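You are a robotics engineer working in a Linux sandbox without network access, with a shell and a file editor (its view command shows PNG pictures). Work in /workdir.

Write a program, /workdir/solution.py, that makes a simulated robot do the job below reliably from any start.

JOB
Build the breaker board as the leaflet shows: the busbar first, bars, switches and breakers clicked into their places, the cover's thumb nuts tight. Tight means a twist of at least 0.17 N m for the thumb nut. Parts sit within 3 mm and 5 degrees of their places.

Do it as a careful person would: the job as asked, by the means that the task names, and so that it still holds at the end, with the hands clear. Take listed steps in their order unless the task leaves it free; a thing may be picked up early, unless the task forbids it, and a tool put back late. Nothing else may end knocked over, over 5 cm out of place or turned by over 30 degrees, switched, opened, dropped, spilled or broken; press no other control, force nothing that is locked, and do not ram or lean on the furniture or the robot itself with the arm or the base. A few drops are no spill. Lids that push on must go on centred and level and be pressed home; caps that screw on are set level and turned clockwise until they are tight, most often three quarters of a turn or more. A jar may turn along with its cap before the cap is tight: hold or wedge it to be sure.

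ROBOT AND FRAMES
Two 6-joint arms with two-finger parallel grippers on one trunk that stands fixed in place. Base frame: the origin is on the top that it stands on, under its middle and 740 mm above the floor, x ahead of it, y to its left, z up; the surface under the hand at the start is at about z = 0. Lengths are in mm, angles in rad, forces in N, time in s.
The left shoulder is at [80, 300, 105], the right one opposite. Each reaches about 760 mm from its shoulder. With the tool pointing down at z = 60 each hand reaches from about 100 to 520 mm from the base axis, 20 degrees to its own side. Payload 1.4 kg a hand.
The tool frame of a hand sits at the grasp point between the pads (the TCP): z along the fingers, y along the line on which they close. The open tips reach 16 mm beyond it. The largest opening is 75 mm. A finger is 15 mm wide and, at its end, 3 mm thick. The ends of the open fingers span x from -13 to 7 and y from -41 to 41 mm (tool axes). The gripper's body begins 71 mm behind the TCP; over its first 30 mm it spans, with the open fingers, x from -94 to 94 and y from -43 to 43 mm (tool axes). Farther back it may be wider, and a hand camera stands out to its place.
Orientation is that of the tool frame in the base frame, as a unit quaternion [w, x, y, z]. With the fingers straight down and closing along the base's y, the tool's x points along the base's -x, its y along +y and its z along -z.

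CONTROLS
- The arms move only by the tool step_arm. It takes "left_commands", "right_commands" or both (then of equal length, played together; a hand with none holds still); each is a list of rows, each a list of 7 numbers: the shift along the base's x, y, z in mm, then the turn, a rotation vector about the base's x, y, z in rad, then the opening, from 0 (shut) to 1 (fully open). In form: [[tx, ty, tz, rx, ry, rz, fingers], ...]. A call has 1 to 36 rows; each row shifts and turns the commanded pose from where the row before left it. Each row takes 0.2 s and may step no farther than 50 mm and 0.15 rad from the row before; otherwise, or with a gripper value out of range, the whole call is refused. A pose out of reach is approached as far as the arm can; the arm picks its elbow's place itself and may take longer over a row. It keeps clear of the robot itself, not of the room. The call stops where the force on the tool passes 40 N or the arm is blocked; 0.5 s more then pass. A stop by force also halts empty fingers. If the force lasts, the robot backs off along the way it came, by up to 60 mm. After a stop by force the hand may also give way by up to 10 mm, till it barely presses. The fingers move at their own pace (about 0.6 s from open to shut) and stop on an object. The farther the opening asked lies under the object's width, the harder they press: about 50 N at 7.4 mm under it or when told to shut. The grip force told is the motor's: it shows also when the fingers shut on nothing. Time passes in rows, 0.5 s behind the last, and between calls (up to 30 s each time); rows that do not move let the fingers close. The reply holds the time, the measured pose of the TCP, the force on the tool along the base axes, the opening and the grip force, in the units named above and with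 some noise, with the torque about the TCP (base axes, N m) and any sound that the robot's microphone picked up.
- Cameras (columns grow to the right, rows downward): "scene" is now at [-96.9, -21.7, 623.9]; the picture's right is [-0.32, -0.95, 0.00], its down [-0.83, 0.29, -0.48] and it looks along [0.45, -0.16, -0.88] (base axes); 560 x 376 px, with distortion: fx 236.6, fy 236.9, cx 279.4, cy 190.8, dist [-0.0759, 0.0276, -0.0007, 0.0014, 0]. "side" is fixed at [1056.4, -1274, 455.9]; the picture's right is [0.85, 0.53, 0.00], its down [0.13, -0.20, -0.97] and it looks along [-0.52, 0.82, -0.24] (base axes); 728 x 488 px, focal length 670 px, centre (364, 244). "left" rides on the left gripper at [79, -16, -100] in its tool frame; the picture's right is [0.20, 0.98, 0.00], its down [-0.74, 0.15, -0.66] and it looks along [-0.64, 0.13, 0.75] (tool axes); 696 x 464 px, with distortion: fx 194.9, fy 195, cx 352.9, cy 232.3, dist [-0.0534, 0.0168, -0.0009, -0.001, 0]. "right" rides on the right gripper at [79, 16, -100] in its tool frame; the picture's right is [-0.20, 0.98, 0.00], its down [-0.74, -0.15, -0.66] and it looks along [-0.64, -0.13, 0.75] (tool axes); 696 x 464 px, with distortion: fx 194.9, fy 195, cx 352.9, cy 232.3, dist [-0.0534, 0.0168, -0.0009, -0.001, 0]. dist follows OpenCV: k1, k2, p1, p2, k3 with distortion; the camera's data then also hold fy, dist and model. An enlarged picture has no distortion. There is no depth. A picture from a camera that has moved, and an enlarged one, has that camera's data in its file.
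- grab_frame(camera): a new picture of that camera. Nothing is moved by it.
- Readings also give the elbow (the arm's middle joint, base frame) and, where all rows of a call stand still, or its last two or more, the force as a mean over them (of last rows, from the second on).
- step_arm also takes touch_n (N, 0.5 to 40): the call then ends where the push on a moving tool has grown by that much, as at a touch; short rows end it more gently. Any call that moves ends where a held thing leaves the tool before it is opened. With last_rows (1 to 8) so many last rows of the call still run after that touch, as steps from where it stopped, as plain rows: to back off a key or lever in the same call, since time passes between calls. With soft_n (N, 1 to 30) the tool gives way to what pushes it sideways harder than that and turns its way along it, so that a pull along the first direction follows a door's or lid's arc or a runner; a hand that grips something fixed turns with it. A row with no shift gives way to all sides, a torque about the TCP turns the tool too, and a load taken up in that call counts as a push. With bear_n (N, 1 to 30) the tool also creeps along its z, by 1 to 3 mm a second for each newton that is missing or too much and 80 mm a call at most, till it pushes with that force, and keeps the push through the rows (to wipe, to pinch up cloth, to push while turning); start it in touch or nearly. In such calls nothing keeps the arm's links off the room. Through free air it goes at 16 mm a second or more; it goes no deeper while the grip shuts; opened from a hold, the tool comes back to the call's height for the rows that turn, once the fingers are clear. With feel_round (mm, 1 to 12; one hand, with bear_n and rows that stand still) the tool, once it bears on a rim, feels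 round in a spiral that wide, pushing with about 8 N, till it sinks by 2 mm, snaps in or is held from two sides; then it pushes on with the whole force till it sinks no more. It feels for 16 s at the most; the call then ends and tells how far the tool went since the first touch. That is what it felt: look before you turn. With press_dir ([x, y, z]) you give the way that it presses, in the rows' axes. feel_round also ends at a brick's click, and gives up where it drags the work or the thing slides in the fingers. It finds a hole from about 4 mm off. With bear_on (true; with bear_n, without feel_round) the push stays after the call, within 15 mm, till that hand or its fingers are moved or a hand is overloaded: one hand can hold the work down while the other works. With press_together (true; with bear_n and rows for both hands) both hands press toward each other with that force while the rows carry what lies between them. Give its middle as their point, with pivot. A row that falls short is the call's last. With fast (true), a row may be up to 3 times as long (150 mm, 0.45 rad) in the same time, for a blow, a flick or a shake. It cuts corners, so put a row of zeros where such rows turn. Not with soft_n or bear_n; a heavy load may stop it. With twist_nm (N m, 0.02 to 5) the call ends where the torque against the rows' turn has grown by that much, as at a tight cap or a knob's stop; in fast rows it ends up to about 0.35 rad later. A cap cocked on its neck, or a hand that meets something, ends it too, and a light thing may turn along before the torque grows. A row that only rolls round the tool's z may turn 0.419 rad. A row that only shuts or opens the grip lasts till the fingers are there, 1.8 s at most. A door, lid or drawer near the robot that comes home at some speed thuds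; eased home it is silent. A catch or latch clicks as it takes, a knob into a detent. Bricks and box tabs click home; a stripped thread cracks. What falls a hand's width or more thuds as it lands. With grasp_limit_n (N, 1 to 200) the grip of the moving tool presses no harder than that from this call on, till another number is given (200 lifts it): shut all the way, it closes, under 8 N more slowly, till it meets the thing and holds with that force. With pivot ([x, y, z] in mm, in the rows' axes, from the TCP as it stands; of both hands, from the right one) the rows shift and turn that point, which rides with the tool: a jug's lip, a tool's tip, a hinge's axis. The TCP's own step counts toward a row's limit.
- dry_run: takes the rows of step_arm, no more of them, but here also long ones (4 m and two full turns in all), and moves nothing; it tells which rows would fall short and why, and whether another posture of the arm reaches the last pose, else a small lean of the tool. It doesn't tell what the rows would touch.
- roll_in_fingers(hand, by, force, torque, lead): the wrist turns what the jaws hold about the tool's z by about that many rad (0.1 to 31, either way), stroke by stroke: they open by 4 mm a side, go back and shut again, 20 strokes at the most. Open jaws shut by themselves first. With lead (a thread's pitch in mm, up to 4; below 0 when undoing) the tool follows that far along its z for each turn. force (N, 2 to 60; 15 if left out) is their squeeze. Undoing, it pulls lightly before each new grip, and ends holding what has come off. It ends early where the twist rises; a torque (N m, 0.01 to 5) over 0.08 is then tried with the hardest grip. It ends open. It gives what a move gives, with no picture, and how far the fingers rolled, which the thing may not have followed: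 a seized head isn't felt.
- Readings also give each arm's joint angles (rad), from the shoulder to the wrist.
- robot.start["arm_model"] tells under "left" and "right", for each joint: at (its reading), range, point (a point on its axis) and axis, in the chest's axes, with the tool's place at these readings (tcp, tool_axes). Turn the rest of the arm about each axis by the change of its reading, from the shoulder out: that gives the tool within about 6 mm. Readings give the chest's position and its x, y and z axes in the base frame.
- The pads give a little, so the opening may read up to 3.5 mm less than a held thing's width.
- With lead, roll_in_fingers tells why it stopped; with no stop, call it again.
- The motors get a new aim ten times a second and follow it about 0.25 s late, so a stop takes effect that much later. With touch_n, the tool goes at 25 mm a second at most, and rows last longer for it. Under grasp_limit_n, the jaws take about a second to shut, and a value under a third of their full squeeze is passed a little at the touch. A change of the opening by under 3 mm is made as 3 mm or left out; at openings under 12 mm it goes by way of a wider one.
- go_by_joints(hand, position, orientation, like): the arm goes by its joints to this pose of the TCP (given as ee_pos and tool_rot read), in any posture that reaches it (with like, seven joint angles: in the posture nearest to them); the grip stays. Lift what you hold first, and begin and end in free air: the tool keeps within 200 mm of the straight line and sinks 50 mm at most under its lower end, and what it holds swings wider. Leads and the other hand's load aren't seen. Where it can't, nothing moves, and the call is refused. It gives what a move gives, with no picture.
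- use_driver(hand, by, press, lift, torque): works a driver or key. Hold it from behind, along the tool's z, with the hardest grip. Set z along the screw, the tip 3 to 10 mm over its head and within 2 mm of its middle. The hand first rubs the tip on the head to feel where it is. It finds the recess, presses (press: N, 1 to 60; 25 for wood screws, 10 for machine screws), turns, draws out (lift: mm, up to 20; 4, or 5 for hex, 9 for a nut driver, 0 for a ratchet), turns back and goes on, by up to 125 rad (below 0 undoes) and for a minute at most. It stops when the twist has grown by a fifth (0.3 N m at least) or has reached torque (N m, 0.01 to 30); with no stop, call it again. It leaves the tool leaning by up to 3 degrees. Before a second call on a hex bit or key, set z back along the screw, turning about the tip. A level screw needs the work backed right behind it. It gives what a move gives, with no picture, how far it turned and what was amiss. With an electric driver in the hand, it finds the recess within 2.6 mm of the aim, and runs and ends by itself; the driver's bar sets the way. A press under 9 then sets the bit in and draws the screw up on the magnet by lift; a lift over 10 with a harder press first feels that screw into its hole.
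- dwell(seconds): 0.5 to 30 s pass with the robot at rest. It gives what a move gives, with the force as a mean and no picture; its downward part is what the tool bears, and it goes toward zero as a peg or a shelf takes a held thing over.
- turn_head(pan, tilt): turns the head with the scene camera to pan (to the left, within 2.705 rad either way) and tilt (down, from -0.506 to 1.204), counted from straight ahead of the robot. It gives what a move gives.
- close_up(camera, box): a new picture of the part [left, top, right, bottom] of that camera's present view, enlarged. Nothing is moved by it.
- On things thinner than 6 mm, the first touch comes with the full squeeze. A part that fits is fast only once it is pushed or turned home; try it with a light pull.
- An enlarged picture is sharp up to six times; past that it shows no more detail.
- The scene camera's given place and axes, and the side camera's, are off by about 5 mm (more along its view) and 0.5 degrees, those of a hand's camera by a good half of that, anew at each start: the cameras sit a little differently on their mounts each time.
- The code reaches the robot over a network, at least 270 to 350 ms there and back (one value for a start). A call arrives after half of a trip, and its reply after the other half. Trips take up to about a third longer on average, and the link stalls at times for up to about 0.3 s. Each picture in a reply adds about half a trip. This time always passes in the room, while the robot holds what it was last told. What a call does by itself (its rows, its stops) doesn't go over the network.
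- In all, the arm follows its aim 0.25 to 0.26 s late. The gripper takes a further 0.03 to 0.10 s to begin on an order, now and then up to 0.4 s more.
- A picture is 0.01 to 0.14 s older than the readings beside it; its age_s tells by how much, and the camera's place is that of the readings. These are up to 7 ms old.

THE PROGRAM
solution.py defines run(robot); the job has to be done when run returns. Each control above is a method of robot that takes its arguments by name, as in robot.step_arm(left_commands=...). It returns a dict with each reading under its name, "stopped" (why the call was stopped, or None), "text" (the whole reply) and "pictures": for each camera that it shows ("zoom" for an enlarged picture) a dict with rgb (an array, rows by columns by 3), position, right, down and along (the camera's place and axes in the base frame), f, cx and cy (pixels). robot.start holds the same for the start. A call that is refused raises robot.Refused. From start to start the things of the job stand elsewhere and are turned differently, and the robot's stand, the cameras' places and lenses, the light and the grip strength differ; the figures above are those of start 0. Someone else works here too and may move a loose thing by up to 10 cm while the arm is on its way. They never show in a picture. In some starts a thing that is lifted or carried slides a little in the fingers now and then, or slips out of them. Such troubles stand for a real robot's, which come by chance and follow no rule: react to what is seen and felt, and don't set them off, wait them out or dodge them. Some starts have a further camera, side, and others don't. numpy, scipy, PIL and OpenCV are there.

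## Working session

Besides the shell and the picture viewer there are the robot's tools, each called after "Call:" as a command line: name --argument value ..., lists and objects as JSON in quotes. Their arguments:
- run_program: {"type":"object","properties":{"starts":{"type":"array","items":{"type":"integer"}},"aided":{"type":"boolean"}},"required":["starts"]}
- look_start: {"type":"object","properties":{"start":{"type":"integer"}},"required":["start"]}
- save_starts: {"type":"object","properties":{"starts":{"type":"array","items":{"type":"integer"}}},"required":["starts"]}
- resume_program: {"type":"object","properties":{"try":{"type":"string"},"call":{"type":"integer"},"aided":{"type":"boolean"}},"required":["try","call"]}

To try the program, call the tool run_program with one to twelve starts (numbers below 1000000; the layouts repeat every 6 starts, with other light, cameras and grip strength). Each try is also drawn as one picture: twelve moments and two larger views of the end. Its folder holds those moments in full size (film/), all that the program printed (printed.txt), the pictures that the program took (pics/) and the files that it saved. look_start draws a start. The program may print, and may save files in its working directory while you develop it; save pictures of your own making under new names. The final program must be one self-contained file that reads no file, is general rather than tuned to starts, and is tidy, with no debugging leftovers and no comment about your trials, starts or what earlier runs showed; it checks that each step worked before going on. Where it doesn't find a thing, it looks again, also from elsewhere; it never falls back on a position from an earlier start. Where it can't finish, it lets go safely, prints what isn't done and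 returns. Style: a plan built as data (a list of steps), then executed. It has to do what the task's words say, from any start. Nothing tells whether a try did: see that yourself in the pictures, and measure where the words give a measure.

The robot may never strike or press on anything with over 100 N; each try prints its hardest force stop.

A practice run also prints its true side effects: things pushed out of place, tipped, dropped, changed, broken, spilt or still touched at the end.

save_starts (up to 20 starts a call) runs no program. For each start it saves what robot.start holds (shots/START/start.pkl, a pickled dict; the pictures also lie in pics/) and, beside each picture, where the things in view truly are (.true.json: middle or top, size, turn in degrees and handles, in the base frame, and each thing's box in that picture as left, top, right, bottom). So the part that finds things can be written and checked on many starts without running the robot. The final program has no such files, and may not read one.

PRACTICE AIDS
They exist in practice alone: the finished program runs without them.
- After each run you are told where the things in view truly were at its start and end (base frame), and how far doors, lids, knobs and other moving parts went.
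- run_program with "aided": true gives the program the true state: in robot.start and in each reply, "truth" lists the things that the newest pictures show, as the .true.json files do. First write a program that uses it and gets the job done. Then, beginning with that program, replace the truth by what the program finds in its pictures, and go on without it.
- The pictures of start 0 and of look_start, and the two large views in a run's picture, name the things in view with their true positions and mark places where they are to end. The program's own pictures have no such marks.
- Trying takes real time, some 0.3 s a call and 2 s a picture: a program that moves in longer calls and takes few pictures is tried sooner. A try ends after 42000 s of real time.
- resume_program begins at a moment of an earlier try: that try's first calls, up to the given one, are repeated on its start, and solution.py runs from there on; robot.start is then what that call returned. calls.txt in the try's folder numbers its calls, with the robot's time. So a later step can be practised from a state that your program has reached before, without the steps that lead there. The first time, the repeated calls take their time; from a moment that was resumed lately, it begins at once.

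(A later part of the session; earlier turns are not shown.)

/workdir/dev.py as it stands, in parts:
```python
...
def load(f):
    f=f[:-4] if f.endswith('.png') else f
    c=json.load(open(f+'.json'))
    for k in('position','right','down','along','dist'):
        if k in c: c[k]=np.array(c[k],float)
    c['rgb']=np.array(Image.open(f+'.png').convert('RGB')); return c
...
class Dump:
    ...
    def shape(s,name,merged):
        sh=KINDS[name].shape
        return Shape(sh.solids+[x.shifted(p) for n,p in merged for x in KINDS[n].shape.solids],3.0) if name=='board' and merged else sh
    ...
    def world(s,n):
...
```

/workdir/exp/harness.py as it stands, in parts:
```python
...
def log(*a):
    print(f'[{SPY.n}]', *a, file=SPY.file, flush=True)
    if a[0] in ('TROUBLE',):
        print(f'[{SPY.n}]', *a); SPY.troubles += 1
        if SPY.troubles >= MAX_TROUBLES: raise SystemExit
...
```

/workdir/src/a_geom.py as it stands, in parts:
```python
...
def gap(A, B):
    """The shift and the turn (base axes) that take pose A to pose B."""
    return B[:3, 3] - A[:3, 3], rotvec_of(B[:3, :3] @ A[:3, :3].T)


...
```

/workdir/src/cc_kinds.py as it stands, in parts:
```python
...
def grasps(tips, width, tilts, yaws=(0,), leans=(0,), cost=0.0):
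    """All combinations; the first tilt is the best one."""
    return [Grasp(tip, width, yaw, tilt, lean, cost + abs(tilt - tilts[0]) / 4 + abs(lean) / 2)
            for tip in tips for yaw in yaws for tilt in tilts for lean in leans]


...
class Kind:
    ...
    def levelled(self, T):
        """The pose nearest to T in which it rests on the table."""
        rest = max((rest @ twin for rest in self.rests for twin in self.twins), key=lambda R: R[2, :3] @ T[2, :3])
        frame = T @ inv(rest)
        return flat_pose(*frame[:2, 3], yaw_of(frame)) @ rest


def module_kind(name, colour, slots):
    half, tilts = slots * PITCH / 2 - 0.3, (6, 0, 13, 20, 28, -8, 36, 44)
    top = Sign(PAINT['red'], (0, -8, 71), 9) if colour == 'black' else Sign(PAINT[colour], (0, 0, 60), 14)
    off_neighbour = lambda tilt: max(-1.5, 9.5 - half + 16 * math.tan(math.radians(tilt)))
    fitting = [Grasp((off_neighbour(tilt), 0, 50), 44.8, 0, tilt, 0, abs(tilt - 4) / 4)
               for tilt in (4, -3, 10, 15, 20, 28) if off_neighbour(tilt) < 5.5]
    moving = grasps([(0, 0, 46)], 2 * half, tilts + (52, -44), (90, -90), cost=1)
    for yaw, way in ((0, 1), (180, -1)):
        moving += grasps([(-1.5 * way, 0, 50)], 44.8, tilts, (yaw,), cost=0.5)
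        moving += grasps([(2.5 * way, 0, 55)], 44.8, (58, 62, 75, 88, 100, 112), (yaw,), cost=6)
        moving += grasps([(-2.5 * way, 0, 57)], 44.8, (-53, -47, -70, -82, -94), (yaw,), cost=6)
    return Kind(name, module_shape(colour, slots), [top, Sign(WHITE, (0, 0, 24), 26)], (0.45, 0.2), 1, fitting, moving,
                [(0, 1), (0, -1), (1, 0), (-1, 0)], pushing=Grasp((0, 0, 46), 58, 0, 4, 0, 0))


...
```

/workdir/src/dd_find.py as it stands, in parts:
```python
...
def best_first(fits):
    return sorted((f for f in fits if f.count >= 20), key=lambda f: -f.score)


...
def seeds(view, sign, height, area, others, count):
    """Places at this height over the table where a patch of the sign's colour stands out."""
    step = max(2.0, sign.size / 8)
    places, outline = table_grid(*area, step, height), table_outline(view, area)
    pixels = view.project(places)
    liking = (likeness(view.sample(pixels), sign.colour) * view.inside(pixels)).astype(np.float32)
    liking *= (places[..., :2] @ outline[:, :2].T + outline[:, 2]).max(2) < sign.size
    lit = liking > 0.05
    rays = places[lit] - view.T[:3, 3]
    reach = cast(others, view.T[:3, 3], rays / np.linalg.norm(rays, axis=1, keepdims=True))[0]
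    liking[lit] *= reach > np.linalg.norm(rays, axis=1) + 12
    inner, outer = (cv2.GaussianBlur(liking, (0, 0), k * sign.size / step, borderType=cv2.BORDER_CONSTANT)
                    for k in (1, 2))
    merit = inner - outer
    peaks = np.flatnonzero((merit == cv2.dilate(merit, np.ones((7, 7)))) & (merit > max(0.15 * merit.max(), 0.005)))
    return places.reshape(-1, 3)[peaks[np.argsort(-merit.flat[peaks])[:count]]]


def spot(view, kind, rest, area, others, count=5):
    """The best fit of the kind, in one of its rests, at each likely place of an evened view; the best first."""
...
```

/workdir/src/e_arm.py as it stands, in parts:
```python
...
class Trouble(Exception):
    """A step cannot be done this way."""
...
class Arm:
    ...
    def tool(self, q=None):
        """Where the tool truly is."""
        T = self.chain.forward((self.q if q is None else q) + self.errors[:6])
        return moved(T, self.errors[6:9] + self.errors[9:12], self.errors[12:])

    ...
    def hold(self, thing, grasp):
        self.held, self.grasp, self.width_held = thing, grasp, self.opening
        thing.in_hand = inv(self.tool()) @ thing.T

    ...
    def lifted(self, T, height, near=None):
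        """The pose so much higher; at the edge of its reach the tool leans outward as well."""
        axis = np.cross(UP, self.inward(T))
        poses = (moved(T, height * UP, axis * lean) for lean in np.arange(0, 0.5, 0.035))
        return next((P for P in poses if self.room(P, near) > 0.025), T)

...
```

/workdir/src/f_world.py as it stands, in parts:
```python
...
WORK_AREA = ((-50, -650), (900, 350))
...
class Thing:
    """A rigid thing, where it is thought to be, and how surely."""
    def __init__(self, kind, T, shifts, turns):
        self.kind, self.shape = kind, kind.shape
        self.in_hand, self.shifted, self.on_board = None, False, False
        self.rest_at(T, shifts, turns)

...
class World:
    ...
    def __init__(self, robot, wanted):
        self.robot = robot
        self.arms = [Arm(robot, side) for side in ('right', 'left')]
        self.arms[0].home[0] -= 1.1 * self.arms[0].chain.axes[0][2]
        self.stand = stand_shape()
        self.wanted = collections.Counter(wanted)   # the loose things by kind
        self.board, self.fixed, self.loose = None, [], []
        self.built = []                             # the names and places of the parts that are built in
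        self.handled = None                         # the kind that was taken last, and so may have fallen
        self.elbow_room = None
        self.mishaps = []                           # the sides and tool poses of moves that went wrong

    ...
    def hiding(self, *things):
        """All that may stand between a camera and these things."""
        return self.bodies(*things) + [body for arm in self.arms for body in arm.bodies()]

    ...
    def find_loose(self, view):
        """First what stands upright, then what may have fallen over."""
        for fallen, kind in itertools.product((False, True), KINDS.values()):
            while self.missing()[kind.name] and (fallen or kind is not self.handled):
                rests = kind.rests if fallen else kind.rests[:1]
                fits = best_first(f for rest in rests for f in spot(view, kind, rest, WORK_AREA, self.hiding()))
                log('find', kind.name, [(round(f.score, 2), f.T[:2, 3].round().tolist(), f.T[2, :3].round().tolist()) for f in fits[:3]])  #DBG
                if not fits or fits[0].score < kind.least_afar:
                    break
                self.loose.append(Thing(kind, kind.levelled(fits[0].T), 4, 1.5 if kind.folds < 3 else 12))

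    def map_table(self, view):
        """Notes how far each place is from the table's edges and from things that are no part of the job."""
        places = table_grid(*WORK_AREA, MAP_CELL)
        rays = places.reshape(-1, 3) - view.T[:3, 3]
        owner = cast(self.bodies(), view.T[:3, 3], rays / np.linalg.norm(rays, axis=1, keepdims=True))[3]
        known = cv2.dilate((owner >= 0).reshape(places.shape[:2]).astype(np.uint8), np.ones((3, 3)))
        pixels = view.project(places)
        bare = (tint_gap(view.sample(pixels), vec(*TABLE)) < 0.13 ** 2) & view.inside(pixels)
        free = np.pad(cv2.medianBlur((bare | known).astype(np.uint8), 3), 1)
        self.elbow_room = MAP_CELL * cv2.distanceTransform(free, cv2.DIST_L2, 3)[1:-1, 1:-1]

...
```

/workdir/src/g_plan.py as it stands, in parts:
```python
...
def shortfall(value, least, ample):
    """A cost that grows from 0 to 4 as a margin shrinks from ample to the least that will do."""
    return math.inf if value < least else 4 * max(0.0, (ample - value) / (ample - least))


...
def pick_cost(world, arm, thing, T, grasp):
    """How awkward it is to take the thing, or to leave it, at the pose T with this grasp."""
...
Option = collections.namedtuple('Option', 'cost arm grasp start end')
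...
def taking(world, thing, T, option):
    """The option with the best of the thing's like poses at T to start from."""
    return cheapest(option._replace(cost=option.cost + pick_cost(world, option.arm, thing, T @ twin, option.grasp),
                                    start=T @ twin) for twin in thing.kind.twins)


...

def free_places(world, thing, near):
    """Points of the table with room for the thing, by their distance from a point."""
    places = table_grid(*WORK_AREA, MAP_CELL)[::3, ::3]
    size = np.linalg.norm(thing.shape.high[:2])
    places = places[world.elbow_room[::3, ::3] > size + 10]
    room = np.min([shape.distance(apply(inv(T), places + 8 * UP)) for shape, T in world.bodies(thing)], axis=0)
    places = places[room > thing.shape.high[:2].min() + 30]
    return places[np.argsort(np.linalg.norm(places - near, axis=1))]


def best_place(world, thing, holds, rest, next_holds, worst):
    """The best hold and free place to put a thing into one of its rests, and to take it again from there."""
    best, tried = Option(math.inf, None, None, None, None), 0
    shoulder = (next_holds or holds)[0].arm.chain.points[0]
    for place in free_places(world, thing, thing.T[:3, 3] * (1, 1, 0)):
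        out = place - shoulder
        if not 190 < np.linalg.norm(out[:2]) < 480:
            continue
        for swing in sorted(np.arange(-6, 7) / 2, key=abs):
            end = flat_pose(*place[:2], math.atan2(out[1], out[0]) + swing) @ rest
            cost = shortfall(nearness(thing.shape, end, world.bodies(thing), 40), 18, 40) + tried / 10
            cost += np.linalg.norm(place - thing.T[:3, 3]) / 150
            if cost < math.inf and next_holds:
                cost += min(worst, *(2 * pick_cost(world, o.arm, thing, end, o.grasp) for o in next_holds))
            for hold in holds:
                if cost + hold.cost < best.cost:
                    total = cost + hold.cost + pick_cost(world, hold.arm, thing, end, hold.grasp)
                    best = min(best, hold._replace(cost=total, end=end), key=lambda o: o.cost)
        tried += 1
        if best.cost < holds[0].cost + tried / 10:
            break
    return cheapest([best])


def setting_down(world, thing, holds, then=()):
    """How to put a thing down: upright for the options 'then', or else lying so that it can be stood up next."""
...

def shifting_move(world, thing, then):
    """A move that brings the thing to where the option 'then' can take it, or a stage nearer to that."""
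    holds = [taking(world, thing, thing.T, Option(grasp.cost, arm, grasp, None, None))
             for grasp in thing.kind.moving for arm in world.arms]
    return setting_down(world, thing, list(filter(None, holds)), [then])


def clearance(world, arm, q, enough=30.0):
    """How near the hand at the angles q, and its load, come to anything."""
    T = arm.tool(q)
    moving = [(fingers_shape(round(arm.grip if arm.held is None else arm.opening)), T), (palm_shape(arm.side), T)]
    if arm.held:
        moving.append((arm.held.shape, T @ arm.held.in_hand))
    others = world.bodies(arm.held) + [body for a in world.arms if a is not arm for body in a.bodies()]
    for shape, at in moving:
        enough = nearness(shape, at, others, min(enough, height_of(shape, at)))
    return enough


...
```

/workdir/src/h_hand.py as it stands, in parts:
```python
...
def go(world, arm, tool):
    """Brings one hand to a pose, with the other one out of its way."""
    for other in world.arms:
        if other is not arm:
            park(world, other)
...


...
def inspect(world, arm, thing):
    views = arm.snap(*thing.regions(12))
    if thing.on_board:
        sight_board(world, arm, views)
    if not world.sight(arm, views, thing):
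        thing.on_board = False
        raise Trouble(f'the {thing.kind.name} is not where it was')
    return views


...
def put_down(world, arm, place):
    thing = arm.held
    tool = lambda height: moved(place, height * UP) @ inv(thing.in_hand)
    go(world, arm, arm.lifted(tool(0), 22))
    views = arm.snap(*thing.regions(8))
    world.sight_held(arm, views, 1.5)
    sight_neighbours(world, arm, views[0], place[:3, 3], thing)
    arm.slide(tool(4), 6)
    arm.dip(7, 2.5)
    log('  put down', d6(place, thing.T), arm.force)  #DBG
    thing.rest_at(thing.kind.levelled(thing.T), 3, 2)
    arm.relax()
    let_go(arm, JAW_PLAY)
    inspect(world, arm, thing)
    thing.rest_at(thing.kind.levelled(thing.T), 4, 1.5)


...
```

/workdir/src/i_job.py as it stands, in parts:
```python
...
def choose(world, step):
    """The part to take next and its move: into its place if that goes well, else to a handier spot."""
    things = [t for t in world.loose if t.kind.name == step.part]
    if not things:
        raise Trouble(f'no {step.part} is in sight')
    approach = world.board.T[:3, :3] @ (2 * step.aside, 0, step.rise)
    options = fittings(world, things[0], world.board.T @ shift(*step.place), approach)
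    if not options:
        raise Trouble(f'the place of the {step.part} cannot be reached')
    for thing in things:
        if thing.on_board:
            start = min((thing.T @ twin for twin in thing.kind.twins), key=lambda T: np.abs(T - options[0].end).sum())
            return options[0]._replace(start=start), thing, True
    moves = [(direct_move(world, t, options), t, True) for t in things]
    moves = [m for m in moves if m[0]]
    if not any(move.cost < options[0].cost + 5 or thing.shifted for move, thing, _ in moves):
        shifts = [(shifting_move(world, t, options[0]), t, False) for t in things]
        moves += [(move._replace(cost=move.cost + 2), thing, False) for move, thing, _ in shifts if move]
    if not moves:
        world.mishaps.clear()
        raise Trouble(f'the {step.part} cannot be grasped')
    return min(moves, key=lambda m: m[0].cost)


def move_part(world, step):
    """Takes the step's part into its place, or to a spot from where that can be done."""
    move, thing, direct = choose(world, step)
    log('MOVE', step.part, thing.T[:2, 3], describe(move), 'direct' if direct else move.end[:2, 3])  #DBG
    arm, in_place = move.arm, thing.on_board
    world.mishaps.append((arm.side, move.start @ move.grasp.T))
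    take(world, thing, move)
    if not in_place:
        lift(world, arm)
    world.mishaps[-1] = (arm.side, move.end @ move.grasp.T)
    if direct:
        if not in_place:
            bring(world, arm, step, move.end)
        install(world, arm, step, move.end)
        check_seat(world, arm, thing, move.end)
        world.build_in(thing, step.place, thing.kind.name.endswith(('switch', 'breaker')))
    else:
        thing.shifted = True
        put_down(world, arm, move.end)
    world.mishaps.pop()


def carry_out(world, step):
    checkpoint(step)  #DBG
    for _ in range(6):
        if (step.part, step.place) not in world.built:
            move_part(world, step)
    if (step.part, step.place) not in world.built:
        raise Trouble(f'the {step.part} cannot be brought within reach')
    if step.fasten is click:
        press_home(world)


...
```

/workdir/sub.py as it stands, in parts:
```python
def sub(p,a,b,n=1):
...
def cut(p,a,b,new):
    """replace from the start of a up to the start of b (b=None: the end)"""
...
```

```bash
cd /workdir && cat exp/harness.py exp/rec.py dev.py lg stats.py sub.py show.py; cat /tmp/a6.py; ls runs | tail -30; df -h . | tail -1
```

```text
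# ================================================================ dev harness
import pickle, copy, glob, traceback, time, os
np.set_printoptions(precision=1, suppress=True, linewidth=200)
SPY = None
def d6(A, B):
    D = inv(A) @ B; return np.r_[D[:3, 3], np.degrees(rotvec_of(D[:3, :3]))].round(1)
def log(*a):
    print(f'[{SPY.n}]', *a, file=SPY.file, flush=True)
    if a[0] in ('TROUBLE',):
        print(f'[{SPY.n}]', *a); SPY.troubles += 1
        if SPY.troubles >= MAX_TROUBLES: raise SystemExit
def describe(o):
    G = o.grasp.T; return f'{o.arm.side} cost {o.cost:.1f} tip {apply(G,(0,0,16)).round()} tilt {np.degrees(np.arccos(-G[2,2])):.0f} lean {np.degrees(o.grasp.lean):.0f} w {o.grasp.width:.0f}'
def checkpoint(step): log('STEP', PLAN.index(step), step.part, f't={SPY.t:.0f}')
class Spy:
    def __init__(s, robot):
        s.r = robot; s.start = robot.start; s.Refused = robot.Refused; s.n = 0; s.w = None; s.states = {}; s.calls = []; s.matches = []; s.merged = []; s.t = 0; s.pics = 0; s.troubles = 0; s.seen = set()
        s.file = open('log.txt', 'w')
    def state(s):
        w = s.w; things = w.fixed + w.loose
        return copy.deepcopy(dict(arms=[{a: b for a, b in x.__dict__.items() if a not in ('robot', 'chain', 'held', 'grasp')} | {'graspv': x.grasp and x.grasp.__dict__} | {'heldi': things.index(x.held) if x.held in things else None} for x in w.arms],
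            things=[{a: b for a, b in t.__dict__.items() if a not in ('kind', 'shape')} | {'name': t.kind.name, 'fixed': t in w.fixed} for t in things], merged=s.merged,
            handled=w.handled and w.handled.name, rest={a: b for a, b in w.__dict__.items() if a not in ('handled', 'robot', 'arms', 'stand', 'board', 'fixed', 'loose', 'elbow_room')}))
    def restore(s, saved, n):
        st = copy.deepcopy(saved['states'][n]); w = s.w; s.n = n; w.elbow_room = saved['elbow_room']; w.__dict__.update(st['rest']); things = []; w.handled = KINDS.get(st.get('handled'))
        for d in st['things']:
            t = Thing(KINDS[d.pop('name')], d['T'], 1, 1); (w.fixed if d.pop('fixed') else w.loose).append(t); t.__dict__.update(d); things.append(t)
        w.board = next((t for t in w.fixed if t.kind.name == 'board'), None); s.merged = st['merged']
        if s.merged: w.board.shape = Shape(w.board.shape.solids + [x.shifted(p) for name, p in s.merged for x in KINDS[name].shape.solids], 3.0)
        for a, d in zip(w.arms, st['arms']):
            i = d.pop('heldi'); g = d.pop('graspv', None); a.grasp = Grasp((0, 0, 0), 0, 0, 0, 0, 0); a.grasp.__dict__.update(g or {}); a.__dict__.update(d); a.held = None if i is None else things[i]
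    def __getattr__(s, name):
        def f(**k):
            if s.w: s.states[s.n] = s.state()
            try: r = getattr(s.r, name)(**k)
            except s.r.Refused as e:
                log('REFUSED', name, e); raise
            s.n += 1; s.t = r.get('t', s.t)
            for p in r.get('pictures', {}).values(): s.pics += 1; p['tag'] = s.pics
            s.calls.append((s.n, name, k, {a: b for a, b in r.items() if a != 'pictures'}))
            for u in r.get('truth') or []:
                key = (u['name'], tuple(np.round(u['centre'])), round(u['yaw']))
                if key not in s.seen: s.seen.add(key); log('      truth', u['name'], u['centre'], u['yaw'], {k: v for k, v in u.items() if k not in ('name', 'centre', 'yaw', 'box', 'size', 'handles')} or '')
            if r.get('stopped') or r.get('heard') or name in ('roll_in_fingers',):
                log('   !', name, r.get('stopped'), [l for l in r['text'].split('\n') if not l.startswith(('t:', 'left_', 'right_', 'chest', 'head', 'right joints', 'left joints', 'truth'))])
            return r
        return f
    def save(s):
        s.states[s.n] = s.state()
        pickle.dump(dict(states=s.states, calls=s.calls, matches=s.matches, elbow_room=s.w.elbow_room, start={k: v for k, v in s.start.items()}, pics=s.pics), open('dump.pkl', 'wb'))
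_build_in, _match, _view_init = World.build_in, World.match, View.__init__
def build_in(w, thing, place, merge):
    if merge: SPY.merged.append((thing.kind.name, place))
    _build_in(w, thing, place, merge)
def match(w, views, thing, cov, *a, **k):
    prior = thing.T; fit = _match(w, views, thing, cov, *a, **k)
    SPY.matches.append(dict(n=SPY.n, name=thing.kind.name, views=[(v.tag, v.T) for v in views], prior=prior, cov=cov, fit=fit and (fit.T, fit.score), merged=list(SPY.merged),
        others=[(t.kind.name, t.T) for t in w.fixed + w.loose if t is not thing], arms=[(x.side, x.opening, x.tool()) for x in w.arms]))
    return fit
def view_init(v, picture, T=None): _view_init(v, picture, T); v.tag = picture.get('tag')
World.build_in, World.match, View.__init__ = build_in, match, view_init
RESUME, RESUMES, MAX_TROUBLES = None, [], 6
def main(world):
    why = None if RESUME else persist(world, prepare)
    for step in PLAN[max(0, len(world.built) - 1):]:
        why = why or persist(world, carry_out, step)
    persist(world, withdraw)
    print('why', why)
def run(robot):
    global SPY, RESUME
    SPY = Spy(robot); t0 = time.time(); c0 = time.process_time()
    for run_, n_ in RESUMES if robot.start['t'] > 0 else ():
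        saved = pickle.load(open(glob.glob(f'/workdir/runs/{run_}*/dump.pkl')[0], 'rb'))
        if any(c[0] == n_ and abs(c[3].get('t', -9) - robot.start['t']) < 0.6 for c in saved['calls']): RESUME = (run_, n_); SPY.start = saved['start']; break
    SPY.w = w = World(SPY, [step.part for step in PLAN])
    if RESUME: SPY.restore(saved, RESUME[1])
    try: main(w)
    except SystemExit: pass
    except Exception: traceback.print_exc(); traceback.print_exc(file=SPY.file)
    SPY.save(); print(f'calls {SPY.n} pics {SPY.pics} sim {SPY.t:.0f}s real {time.time()-t0:.0f}s cpu {time.process_time()-c0:.0f}s built {len(PLAN)-sum(w.wanted.values())}')
RESUMES=[('030_start49',658),('030_start57',193),('030_start58',329),('030_start59',900)]
def main(world):
    withdraw(world); world.survey()
    print(persist(world, carry_out, PLAN[len(world.built)]))
    withdraw(world)
exec(open('/workdir/src/a_geom.py').read())
import json,pickle,glob
from PIL import Image
from mont import mont
np.set_printoptions(precision=2,suppress=True,linewidth=170)
def load(f):
    f=f[:-4] if f.endswith('.png') else f
    c=json.load(open(f+'.json'))
    for k in('position','right','down','along','dist'):
        if k in c: c[k]=np.array(c[k],float)
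    c['rgb']=np.array(Image.open(f+'.png').convert('RGB')); return c
def pic(run,n): return load(glob.glob(f'/workdir/runs/{run}/pics/{n:03d}_*.png')[0])
def campose(c): return pose(np.array([c['right'],c['down'],c['along']]).T,c['position'])
def back(c,u,z):
    d=c['along']+c['right']*(u[0]-c['cx'])/c['f']+c['down']*(u[1]-c['cy'])/c['f']
    return c['position']+d*(z-c['position'][2])/d[2]
def rectify(c,T,xr,yr,s=4,grid=10):
    X,Y=np.meshgrid(np.arange(xr[0],xr[1],1/s),np.arange(yr[1],yr[0],-1/s))
    P=apply(inv(campose(c))@T,np.stack([X,Y,0*X],-1))
    im=cv2.remap(c['rgb'],(c['f']*P[...,0]/P[...,2]+c['cx']-.5).astype('f4'),(c['f']*P[...,1]/P[...,2]+c['cy']-.5).astype('f4'),cv2.INTER_CUBIC)
    return im
def gridded(im,xr,yr,s=4,grid=10):
    im=im.copy()
    for x in range(-(-xr[0]//grid)*grid,xr[1],grid):
        for y in range(-(-yr[0]//grid)*grid,yr[1],grid):
            cv2.circle(im,(int((x-xr[0])*s),int((yr[1]-y)*s)),1,(255,0,0),-1)
        if x%(2*grid)==0: cv2.putText(im,str(x),(int((x-xr[0])*s)-10,12),0,.4,(255,255,0))
    for y in range(-(-yr[0]//grid)*grid,yr[1],grid):
        if y%(2*grid)==0: cv2.putText(im,str(y),(0,int((yr[1]-y)*s)+4),0,.4,(255,255,0))
    return im
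for f in('b_shape','d_view'): exec(open(f'/workdir/src/{f}.py').read())
def draw(view,items,others=(),k=2):
    im=cv2.resize(view.rgb,None,fx=k,fy=k,interpolation=cv2.INTER_CUBIC)
    for shape,T in items:
        e=Edges(view,shape,T,[o for o in list(items)+list(others) if o[1] is not T],most=3000)
        for u in e.pixels: cv2.circle(im,tuple(((u+.5)*k*16-8).astype(int)),12,(255,0,0),-1,cv2.LINE_AA,4)
    return im
def shot(run,n):
    fs=sorted(glob.glob(f'/workdir/runs/{run}/pics/*.png')); out=[]
    for f in fs:
        k=int(f.split('/')[-1][:3])
        if k==n: out.append(View(load(f)))
        elif k>n and out:
            if 'zoom' not in f: break
            v=View(load(f))
            if np.linalg.norm(v.T[:3,3]-out[0].T[:3,3])<1: v.T=out[0].T; out.append(v)
    return out
def bundle(make,P,free,shots,Ts,spacing=2.037,iters=(7,5,4,4,3),others=None,prior=2.):
    P=dict(P); Ts=list(Ts); n=len(free)
    for reach in iters:
        S=Shape(make(P),spacing); Sd=[Shape(make({**P,k:P[k]+1e-4}),spacing) for k in free]
        A=np.eye(n)/prior**2; b=np.zeros(n); sc=[]
        for i,vs in enumerate(shots):
            oth=others[i] if others else ()
            f=fit_pose(vs,S,Ts[i],doubt(10,5),oth,reaches=(reach,),most=2500); T=Ts[i]=f.T; sc.append(f.score)
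            H=np.zeros((6+n,6+n)); g=np.zeros(6+n)
            for v in vs:
                e=Edges(v,S,T,oth,2500)
                if len(e)<5: continue
                pl,me=e.candidates(reach); sig=np.hypot(.6,.2*e.scale*reach/3)
                like=me*np.exp(-.5*(pl/sig[:,None]/1.5)**2); sh=like/(like.sum(1,keepdims=True)+.1)
                eye=apply(inv(T),v.T[:3,3]); J=e.jacobian(T,T[:3,3])
                Jd=np.stack([(((s.outline(eye)[1][e.index]-e.local)@T[:3,:3].T)*J[:,:3]).sum(1)/1e-4 for s in Sd],1)
                J=np.hstack([J,Jd]); w=e.weight/sig**2*.3
                H+=J.T@(J*(w*sh.sum(1))[:,None]); g+=J.T@(w*(sh*pl).sum(1))
            K=np.linalg.inv(H[:6,:6]+np.linalg.inv(doubt(10,5)))
            A+=H[6:,6:]-H[6:,:6]@K@H[:6,6:]; b+=g[6:]-H[6:,:6]@K@g[:6]
        d=np.linalg.solve(A,b)
        for k,x in zip(free,d): P[k]+=x
    sd=np.sqrt(np.diag(np.linalg.inv(A)))
    print(' '.join(f'{k}={P[k]:.2f}({s:.2f})' for k,s in zip(free,sd))); print('scores',np.array(sc))
    return P,Ts
def plot(series,w=500,h=350,title=''):
    im=np.full((h,w,3),255,np.uint8); X=np.concatenate([s[0] for s in series]);Y=np.concatenate([s[1] for s in series])
    x0,x1,y0,y1=X.min(),X.max()+1e-9,Y.min(),Y.max()+1e-9
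    f=lambda x,y:(int(40+(x-x0)/(x1-x0)*(w-50)),int(h-20-(y-y0)/(y1-y0)*(h-35)))
    for k in range(5):
        x=x0+(x1-x0)*k/4;y=y0+(y1-y0)*k/4
        cv2.line(im,f(x,y0),f(x,y1),(220,)*3);cv2.line(im,f(x0,y),f(x1,y),(220,)*3)
        cv2.putText(im,f'{x:.3g}',(f(x,y0)[0]-15,h-5),0,.35,(0,0,0));cv2.putText(im,f'{y:.3g}',(0,f(x0,y)[1]),0,.35,(0,0,0))
    cv2.putText(im,title,(60,12),0,.45,(0,0,0))
    for s,c in zip(series,[(0,0,255),(255,0,0),(0,160,0),(200,120,0),(160,0,160),(0,160,160)]):
        p=[f(x,y) for x,y in zip(*s)]
        cv2.polylines(im,[np.array(p)],False,c,1)
        for u in p: cv2.circle(im,u,2,c,-1)
    return im
def logged(run):
    """(call number, views, state after the following non-picture call's start) for each hand picture of a Spy run"""
    d=glob.glob(f'/workdir/runs/{run}*')[0]; L=pickle.load(open(d+'/log.pkl','rb')); S=pickle.load(open(d+'/states.pkl','rb'))
    fs=[f for f in sorted(glob.glob(d+'/pics/*.png')) if not f.split('/')[-1].startswith('000')]
    calls=[l for l in L if l[1] in('grab_frame','close_up')]; fs=fs[-len(calls):]; out=[]
    for (n,name,k,r),f in zip(calls,fs):
        if name=='grab_frame': out.append([n,k['camera'],[f]])
        elif out: out[-1][0]=n; out[-1][2].append(f)
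    res=[]
    for n,cam,ff in out:
        if cam in('left','right'):
            st=S[n]; a=st['arms'][cam]; c=Chain.__new__(Chain); c.__dict__.update(a['chainvars']); e=a['errors']
            tool=moved(c.forward(a['q']+e[:6]),e[6:9]+e[9:12],e[12:])
            res.append(dict(n=n,files=ff,cam=tool@a['mount'],tool=tool,opening=a['opening'],held=None if a['heldi'] is None else st['things'][a['heldi']]['name'],T={t['name']:t['T'] for t in st['things']},side=cam))
    return res
def views_of(s): return [View(load(f),s['cam']) for f in s['files']]
for f in('c_models','cc_kinds','dd_find'): exec(open(f'/workdir/src/{f}.py').read())
def pano(s,run='015'):
    fs=sorted(glob.glob(f'/workdir/runs/{run}_start{s}/pics/*zoom.png'))[-9:]; return stitched([load(fs[k]) for k in (4,1,3,5,7,0,2,6,8)])
def truth(s):
    t=[]
    for k in (s%6,s%6+6,s%6+12):
      for f in glob.glob(f'/workdir/shots/{k}/pics/*.true.json'):
        for u in json.load(open(f))['things']:
            if not any(u['centre']==v['centre'] for v in t): t.append(u)
    return t
def ground(v,u,z):
    d=v.T[:3,:3]@np.r_[(np.array(u)-v.centre)/v.focal,1]; return v.T[:3,3]+d*(z-v.T[2,3])/d[2]
def log(*a): print(*a)
def d6(A,B):
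    D=inv(A)@B; return np.r_[D[:3,3],np.degrees(rotvec_of(D[:3,:3]))].round(1)
for f in('e_arm','f_world','g_plan'): exec(open(f'/workdir/src/{f}.py').read())
class Fake:
    def __init__(s,n): s.start=pickle.load(open(f'/workdir/shots/{n}/start.pkl','rb'))
for f in('h_hand','i_job'): exec(open(f'/workdir/src/{f}.py').read())
class Dump:
    def __init__(s,run):
        s.dir=glob.glob(f'/workdir/runs/{run}*')[0]; s.__dict__.update(pickle.load(open(s.dir+'/dump.pkl','rb')))
        s.files=[f for f in sorted(glob.glob(s.dir+'/pics/*.png'),key=lambda f:int(f.split('/')[-1].split('_')[0])) if not f.split('/')[-1].startswith('000_')][-s.pics:]
    def views(s,m): return [View(load(s.files[t-1]),T) for t,T in m['views']]
    def shape(s,name,merged):
        sh=KINDS[name].shape
        return Shape(sh.solids+[x.shifted(p) for n,p in merged for x in KINDS[n].shape.solids],3.0) if name=='board' and merged else sh
    def others(s,m): return [(stand_shape(),np.eye(4))]+[(s.shape(n,m['merged']),T) for n,T in m['others']]+[b for side,o,T in m['arms'] for b in((fingers_shape(round(o)),T),(palm_shape(side),T))]
    def at(s,n): return [m for m in s.matches if m['n']==n]
    def overlay(s,n,which=None,k=1.0):
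        ims=None
        for m in s.at(n):
            vs=s.views(m); T=m['fit'][0] if m['fit'] else m['prior']
            if ims is None: ims={t:cv2.resize(v.rgb,None,fx=k,fy=k,interpolation=cv2.INTER_CUBIC) for (t,_),v in zip(m['views'],vs)}
            for (t,_),v in zip(m['views'],vs):
                if t in ims:
                    for u in Edges(v,s.shape(m['name'],m['merged']),T,s.others(m),2500).pixels: cv2.circle(ims[t],tuple((((u+.5)*k-.5)*16).astype(int)),10,(0,255,255) if m['name']=='board' else (255,0,255),-1,cv2.LINE_AA,4)
        ims=list(ims.values()); return ims if which is None else [ims[i] for i in which]
    def world(s,n):
        class R: start=s.start
        w=World(R,[st.part for st in PLAN]); st=pickle.loads(pickle.dumps(s.states[n])); w.elbow_room=s.elbow_room; w.__dict__.update(st['rest']); things=[]
        for d in st['things']:
            t=Thing(KINDS[d.pop('name')],d['T'],1,1); (w.fixed if d.pop('fixed') else w.loose).append(t); t.__dict__.update(d); things.append(t)
        w.board=next((t for t in w.fixed if t.kind.name=='board'),None); w.board and setattr(w.board,"shape",s.shape("board",st["merged"]))
        for a,d in zip(w.arms,st['arms']):
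            i=d.pop('heldi'); a.__dict__.update(d); a.held=None if i is None else things[i]
        return w
def pano2(run):
    fs=sorted(glob.glob(f'/workdir/runs/{run}*/pics/*zoom.png'),key=lambda f:int(f.split('/')[-1].split('_')[0]))[-9:]; v=stitched([load(f) for f in fs]); v.even_out(TABLE_SAMPLES); return v
def calls(run,a,b,side):
    D=Dump(run)
    for n,name,k,r in D.calls:
        if a<=n<=b and name=='step_arm' and side+'_commands' in k:
            rows=np.array(k[side+'_commands']); odd=[l[:200] for l in r['text'].split('\n') if not l.startswith(('t:','left_','right_','chest','head','right joints','left joints','truth'))]
            print(n,len(rows),rows[:,:3].sum(0).round(0),np.array(r[side+'_ee_pos']).round(0),np.array(r[side+'_joint angles'])[[0,1,3,4,5,6]],np.array(r[side+'_wrist_force']).round(0),r[side+'_width'],*odd)
#!/usr/bin/env python3
# lg run start from to [pattern to drop]
import sys,re,glob
f=glob.glob(f'/workdir/runs/{sys.argv[1]}_start{sys.argv[2]}/log.txt')[0]; a,b=int(sys.argv[3]),int(sys.argv[4]); drop=sys.argv[5] if len(sys.argv)>5 else 'truth|find'
n=0
for l in open(f):
    m=re.match(r'\[(\d+)\]',l); n=int(m[1]) if m else n
    if a<=n<=b and not re.search(drop,l): print(re.sub(r'\[ ','[',re.sub(r'\s+',' ',l))[:170])
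import sys,re,glob,collections
import numpy as np
run=sys.argv[1]; kinds=sys.argv[2:]
for f in sorted(glob.glob(f'runs/{run}_start*/log.txt')):
    out=[]; cur=None
    for l in open(f):
        m=re.match(r'\[(\d+)\] +(.*)',l)
        if not m: continue
        n,t=int(m[1]),m[2]
        if t.startswith('MOVE'):
            cur=any(k in t.split('[')[0] for k in kinds) and 'direct' in t
            if cur: out.append(f"\n   {n} {t[5:11]}:")
        elif cur:
            v=lambda: [float(x) for x in re.findall(r'-?\d+\.\d*',t)]
            if t.startswith('dipped'): a=v(); out.append(f'({a[0]:.1f} {a[1]:.1f} {a[2]:.1f})')
            elif 'heard' in t: out.append(re.search(r"heard: ([^']*)",t)[1].upper())
            elif t.startswith('press '): 
                if out[-1][0]=='p': out.pop()
                out.append('p'+t.split()[1])
            elif t.startswith('TROUBLE'): out.append('T'); cur=False
    print(f.split('/')[1][-2:],' '.join(out))
def sub(p,a,b,n=1):
    p='/workdir/src/'+p if '/' not in p else p
    s=open(p).read(); assert a in s,(p,a); open(p,'w').write(s.replace(a,b) if n==0 else s.replace(a,b,n))
def cut(p,a,b,new):
    """replace from the start of a up to the start of b (b=None: the end)"""
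    p='/workdir/src/'+p if '/' not in p else p
    s=open(p).read(); i=s.index(a); j=len(s) if b is None else s.index(b,i+1); open(p,'w').write(s[:i]+new+s[j:])
exec(open('/workdir/dev.py').read())
import sys
# show.py run cols k n[:i,j] ...
D=Dump(sys.argv[1]); ims=[]
for a in sys.argv[4:]:
    n,_,w=a.partition(':'); ims+=D.overlay(int(n),[int(x) for x in w.split(',')] if w else None,float(sys.argv[3]))
mont(ims,'/workdir/pics/t.png',int(sys.argv[2]))
exec(open('/workdir/dev.py').read())
import time,sys
def log(*a): pass
# random lying modules among the other parts: can the planner get them in?
rng=np.random.default_rng(int(sys.argv[1])); D=[Dump(r) for r in ('030_start48','030_start49','030_start56','030_start51','030_start52','030_start59')]
for it in range(int(sys.argv[2])):
    d=D[it%6]; k=rng.integers(3,11); st=PLAN[k]
    n=min(n for n,s in d.states.items() if len(s['rest']['built'])==k); w=d.world(n)
    t=[t for t in w.loose if t.kind.name==st.part][0]; p0=t.T[:3,3]
    while True:
        rest=t.kind.rests[rng.choice([1,2,1,2,1,2,3,4])]; T=flat_pose(*(p0[:2]+rng.normal(0,50,2)),rng.uniform(0,7))@rest
        if nearness(t.shape,T,w.bodies(t),5)>1: break
    t.T=T; w.loose=[u for u in w.loose if u is t or u.kind is not t.kind]; s=f'{it%6} {st.part[:6]} {T[:2,3].round()} up{T[2,:3].round().astype(int)}'; t0=time.time()
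    for i in range(6):
        try: m,t,direct=choose(w,st)
        except Trouble as e: s+=' FAIL'; break
        s+=f' | {m.arm.side[0]}{m.cost:.0f}'+('' if direct else f" {'U' if m.end[2,2]>.9 else 'L'}{np.linalg.norm(m.end[:2,3]-t.T[:2,3]):.0f}")
        if direct: break
        t.T=m.end; t.shifted=True
    print(s,f'{time.time()-t0:.0f}s',flush=True)
028_start36
028_start37
028_start38
028_start39
028_start40
028_start41
029_start42
029_start43
029_start44
029_start45
029_start46
029_start47
030_start48
030_start49
030_start50
030_start51
030_start52
030_start53
030_start54
030_start55
030_start56
030_start57
030_start58
030_start59
031_start57
032_start50
033_start58
034_start49
035_start57
036_start49
/dev/vda        252G  2.6G   79G   4% /
```

```bash
cd /workdir && grep -n "in hand" runs/030_start*/log.txt | sed 's/runs.030_start//; s/log.txt:[0-9]*://' | awk '{gsub(/\[|\]/," "); a=0; for(i=4;i<=9;i++) if ($i>5||$i<-5) a=1; if(a) print}' | head -20; python3 - <<'E'
import json,glob,numpy as np
for k in range(6):
    t={}
    for f in glob.glob(f'/workdir/shots/{k}/pics/*.true.json'):
        for u in json.load(open(f))['things']: t[(u['name'],tuple(u['centre']))]=u
    print(k,' '.join(f"{n[:8]}({c[0]:.0f},{c[1]:.0f})" for n,c in t))
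E
```

```text
48/ 34    in hand   0.9 -0.3  1.2 -0.2  0.   0.3  6.1
48/ 85    in hand   1.1  0.3 -0.1  1.6 -0.6  0.6  11.0
48/ 130    in hand  -0.7 -2.1  2.8  1.1  0.4  0.6  11.0
48/ 152    in hand   0.1  0.1 -0.1  0.2 -0.4  0.2  11.0
48/ 202    in hand   0.4 -0.2  0.   0.   0.1  0.2  44.7
48/ 260    in hand  -0.9 -0.3 -2.1 -0.2  0.2 -0.1  44.7
48/ 301    in hand  -1.6  0.7  0.2  0.4  0.2 -0.1  44.4
48/ 344    in hand  -0.1  0.2  1.   0.2 -0.5  0.1  44.4
48/ 390    in hand   1.3  0.1  1.   0.3 -0.2  0.3  44.4
48/ 420    in hand   0.4 -0.   0.6 -0.1  0.1  0.   44.4
48/ 491    in hand  -0.5  0.4  1.6  0.4  0.2  0.4  44.4
48/ 538    in hand  -1.7  0.2  1.1  0.2  0.  -0.3  44.4
48/ 585    in hand   0.9 -0.   0.9  0.3 -0.3  0.2  44.4
48/ 611    in hand  -1.  -0.3  0.1 -0.2  0.2  0.1  44.4
48/ 653    in hand  -0.5 -0.3 -1.6 -0.1  0.3  0.2  44.4
48/ 684    in hand  -1.2 -0.1  1.2 -0.  -0.8  0.1  44.4
48/ 753    in hand  -1.  -0.  -1.  -0.   0.3 -0.   13.6
48/ 788    in hand  -0.9  0.1 -0.3 -0.1  0.2 -0.   13.6
48/ 886    in hand   2.2  0.1 -1.  -0.1 -0.3  0.1  23.5
48/ 1123    in hand  0.8 0.2 0.2 0.4 0.4 0.5  23.5
0 comb bus(437,-408) breaker (661,-305) blue neu(491,-336) green ea(594,-419) black ma(326,147) orange s(213,-238) red brea(219,-54) yellow b(360,1) yellow b(123,44) blue bre(126,-107) blue bre(220,194) green br(335,50) thumb nu(300,-280) thumb nu(367,-284) torch(297,410) leaflet(639,34)
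1 comb bus(339,-476) breaker (636,-340) blue neu(468,-399) green ea(534,-513) black ma(251,72) orange s(128,-158) red brea(36,-86) yellow b(200,-57) yellow b(59,113) blue bre(240,-100) blue bre(111,-2) green br(184,124) thumb nu(266,-270) thumb nu(320,-323) torch(262,375) leaflet(648,-26)
2 comb bus(376,-443) breaker (665,-325) blue neu(430,-337) green ea(556,-447) black ma(261,43) orange s(213,-216) red brea(110,21) yellow b(375,37) yellow b(58,90) blue bre(153,-20) blue bre(278,195) green br(354,105) thumb nu(288,-248) thumb nu(353,-311) torch(297,410) leaflet(638,48)
3 comb bus(418,-408) breaker (700,-302) blue neu(506,-327) green ea(575,-491) black ma(353,155) orange s(176,-94) red brea(133,23) yellow b(402,74) yellow b(84,-78) blue bre(240,24) blue bre(120,130) green br(202,101) thumb nu(259,-195) thumb nu(280,-247) torch(297,410) leaflet(656,61)
4 comb bus(410,-455) breaker (675,-326) blue neu(496,-322) green ea(567,-396) black ma(302,95) orange s(176,-131) red brea(117,18) yellow b(347,23) yellow b(67,110) blue bre(97,-111) blue bre(166,-4) green br(213,140) thumb nu(275,-78) thumb nu(297,-233) torch(297,410) leaflet(700,-44)
5 comb bus(472,-414) breaker (673,-363) blue neu(502,-354) green ea(596,-449) black ma(388,103) orange s(193,-221) red brea(133,12) yellow b(257,-43) yellow b(49,95) blue bre(189,-6) blue bre(135,103) green br(243,146) thumb nu(302,-237) thumb nu(323,-296) torch(297,410) leaflet(739,-100)
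```

```bash
cd /workdir && cp -r src src_bak4 && python3 - <<'E'
from sub import *
# 1: false finds
sub('dd_find.py',".max(2) < sign.size\n",".max(2) < sign.size - 35\n")
cut('f_world.py',"                fits = best_first(f for rest in rests for f in spot(","    def map_table",'''                fits = [f for rest in rests for f in spot(view, kind, rest, WORK_AREA, self.hiding())]
                log('find', kind.name, [(round(f.score, 2), f.T[:2, 3].round().tolist(), f.T[2, :3].round().tolist()) for f in best_first(fits)[:3]])  #DBG
                fit = max((f for f in fits if f.score > kind.least_afar), key=self.credit, default=None)
                if fit is None:
                    break
                self.loose.append(Thing(kind, kind.levelled(fit.T), 4, 1.5 if kind.folds < 3 else 12))

    def credit(self, fit):
        """A match counts for less where a hand has looked or reached for the like in vain."""
        return fit.score * 0.5 ** sum(np.linalg.norm(gap(fit.T, T)[0]) < 25 for T in self.blanks)

''')
sub('f_world.py',"        self.mishaps = [] ","        self.blanks = []                            # the poses of things that were not found or reached there\n        self.mishaps = [] ")
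sub('h_hand.py',"""        thing.on_board = False
        raise Trouble(f'the {thing.kind.name} is not where it was')""","""        thing.on_board = False
        world.blanks.append(thing.T)
        raise Trouble(f'the {thing.kind.name} is not where it was')""")
# 2: clear the way
sub('g_plan.py','def free_places(world, thing, near):\n    """Points of the table with room for the thing, by their distance from a point."""','def free_places(world, thing):\n    """Points of the table with room for the thing, the nearest first."""')
sub('g_plan.py',"""    places = places[room > thing.shape.high[:2].min() + 30]
    return places[np.argsort(np.linalg.norm(places - near, axis=1))]""","""    places = places[room > thing.shape.high[:2].min() + 30]
    for other in world.loose:
        if other.hemmed_in and other is not thing:
            places = places[np.linalg.norm(places - other.T[:3, 3], axis=1) > 190]
    return places[np.argsort(np.linalg.norm(places - thing.T[:3, 3], axis=1))]""")
sub('g_plan.py',"free_places(world, thing, thing.T[:3, 3] * (1, 1, 0))","free_places(world, thing)")
sub('f_world.py',"self.in_hand, self.shifted, self.on_board = None, False, False","self.in_hand, self.shifted, self.hemmed_in, self.on_board = None, False, False, False")
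cut('g_plan.py',"def shifting_move","def clearance",'''def shifting_move(world, thing, then=()):
    """A move that brings the thing to where the options 'then' can take it, or a stage nearer to that."""
    holds = [taking(world, thing, thing.T, Option(grasp.cost, arm, grasp, None, None))
             for grasp in thing.kind.moving for arm in world.arms]
    return setting_down(world, thing, list(filter(None, holds)), then)


def clearing_move(world, thing):
    """The nearest neighbour of a thing that can be shifted away from it, and the move that does so."""
    thing.hemmed_in = True
    apart = lambda other: np.linalg.norm(gap(other.T, thing.T)[0])
    for other in sorted((t for t in world.loose if t is not thing and apart(t) < 190), key=apart):
        move = shifting_move(world, other)
        if move:
            return move, other
    return None, None


''')
sub('g_plan.py',"""                    total = cost + hold.cost + pick_cost(world, hold.arm, thing, end, hold.grasp)
""","""                    total = cost + hold.cost + pick_cost(world, hold.arm, thing, end, hold.grasp)
                    total += shortfall(600 - np.linalg.norm((place - hold.arm.chain.points[0])[:2]), 0, 100)
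""")
cut('i_job.py',"        shifts = [(shifting_move","def move_part",'''        shifts = [(shifting_move(world, t, options[:1]), t, False) for t in things]
        moves += [(move._replace(cost=move.cost + 2), thing, False) for move, thing, _ in shifts if move]
    if moves:
        return min(moves, key=lambda m: m[0].cost)
    move, neighbour = clearing_move(world, things[0])
    if move is None:
        world.mishaps.clear()
        world.blanks.append(things[0].T)
        raise Trouble(f'the {step.part} cannot be grasped')
    return move, neighbour, False


''')
sub('i_job.py',"log('MOVE', step.part,","log('MOVE', thing.kind.name,")
sub('i_job.py',"for _ in range(6):\n        if (step.part","for _ in range(10):\n        if (step.part")
sub('cc_kinds.py',"    for yaw, way in ((0, 1), (180, -1)):","    moving += grasps([(0, 0, 30)], 2 * half, (80, 92, 68, -80, -92), (90, -90), cost=6)\n    for yaw, way in ((0, 1), (180, -1)):")
sub('h_hand.py',"go(world, arm, arm.lifted(tool(0), 22))","go(world, arm, arm.lifted(tool(0), 28))")
E
grep -n "in hand" runs/030_start51/log.txt | tail -5; grep -n -B3 -A12 "in hand.*-2[0-9]\." runs/030_start51/log.txt | cut -c1-170 | head -40
```

```text
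726:[962]   in hand [-1.9 -0.2 -1.8 -0.2  1.2 -0.2] 13.6
744:[993]   in hand [ -3.1   0.5 -20.   -0.    0.2   0.6] 15.7
760:[1029]   in hand [-0.2  0.2 -0.3 -0.   0.3 -0.1] 13.6
820:[1104]   in hand [ 2.7 -0.1 -1.7 -0.4 -0.7 -0.1] 23.4
931:[1239]   in hand [ 0.3 -0.1  0.2  0.5  0.2  0.3] 23.4
741-[988]   at grasp [-0.1 -0.7 -0.7 -0.1 -0.3 -0.1] [1.2 0.1 2.1]
742-[990]       truth breaker board cover [521.0, -410.0, 41.0] 16.0 {'tilt': 0, 'foot_top_z': [0.0, 82.0]}
743-[993]    match cover [(0.68, 1363)] [ -2.3  -0.2 -19.1   0.1  -0.3   0.7]
744:[993]   in hand [ -3.1   0.5 -20.   -0.    0.2   0.6] 15.7
745-[993] TROUBLE the hand does not reach there
746-[994]    ! step_arm stopped in row 1 (right hand): the held thing left the tool; the commanded pose is now the measured one ['stopped in row 1 (right hand): the held 
747-[994] TROUBLE a part has slipped out of the fingers
748-[996]    travel right [ 209. -610.  123.] height 0 spare 0.2 margins [22 22]
749-[1008] find cover [(0.76, [521.0, -414.0], 16), (0.76, [521.0, -414.0], 16), (0.35, [641.0, -18.0], 134)]
750-[1008] find thumb nut [(0.85, [278.0, -250.0], -7), (0.82, [259.0, -198.0], -6), (0.19, [902.0, -583.0], 3)]
751-[1008] find thumb nut [(0.82, [259.0, -198.0], -6), (0.27, [474.0, -453.0], 10), (0.19, [902.0, -583.0], 3)]
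752-[1008] STEP 11 cover t=1578
753-[1008] MOVE cover [ 520.9 -414.5] right cost 4.8 tip [ -3. -48.  68.] tilt 30 lean 0 w 14 direct
754-[1008]    travel right [ 502. -469.  120.] height 0 spare 0.0 margins [22. 18.]
755-[1018]    match cover [(0.77, 1263)] [-0.3  2.9 -1.4  0.3  0.   0.3]
756-[1022]    match cover [(0.74, 1482)] [-0.3  1.  -0.4  0.   0.2  0.1]
```

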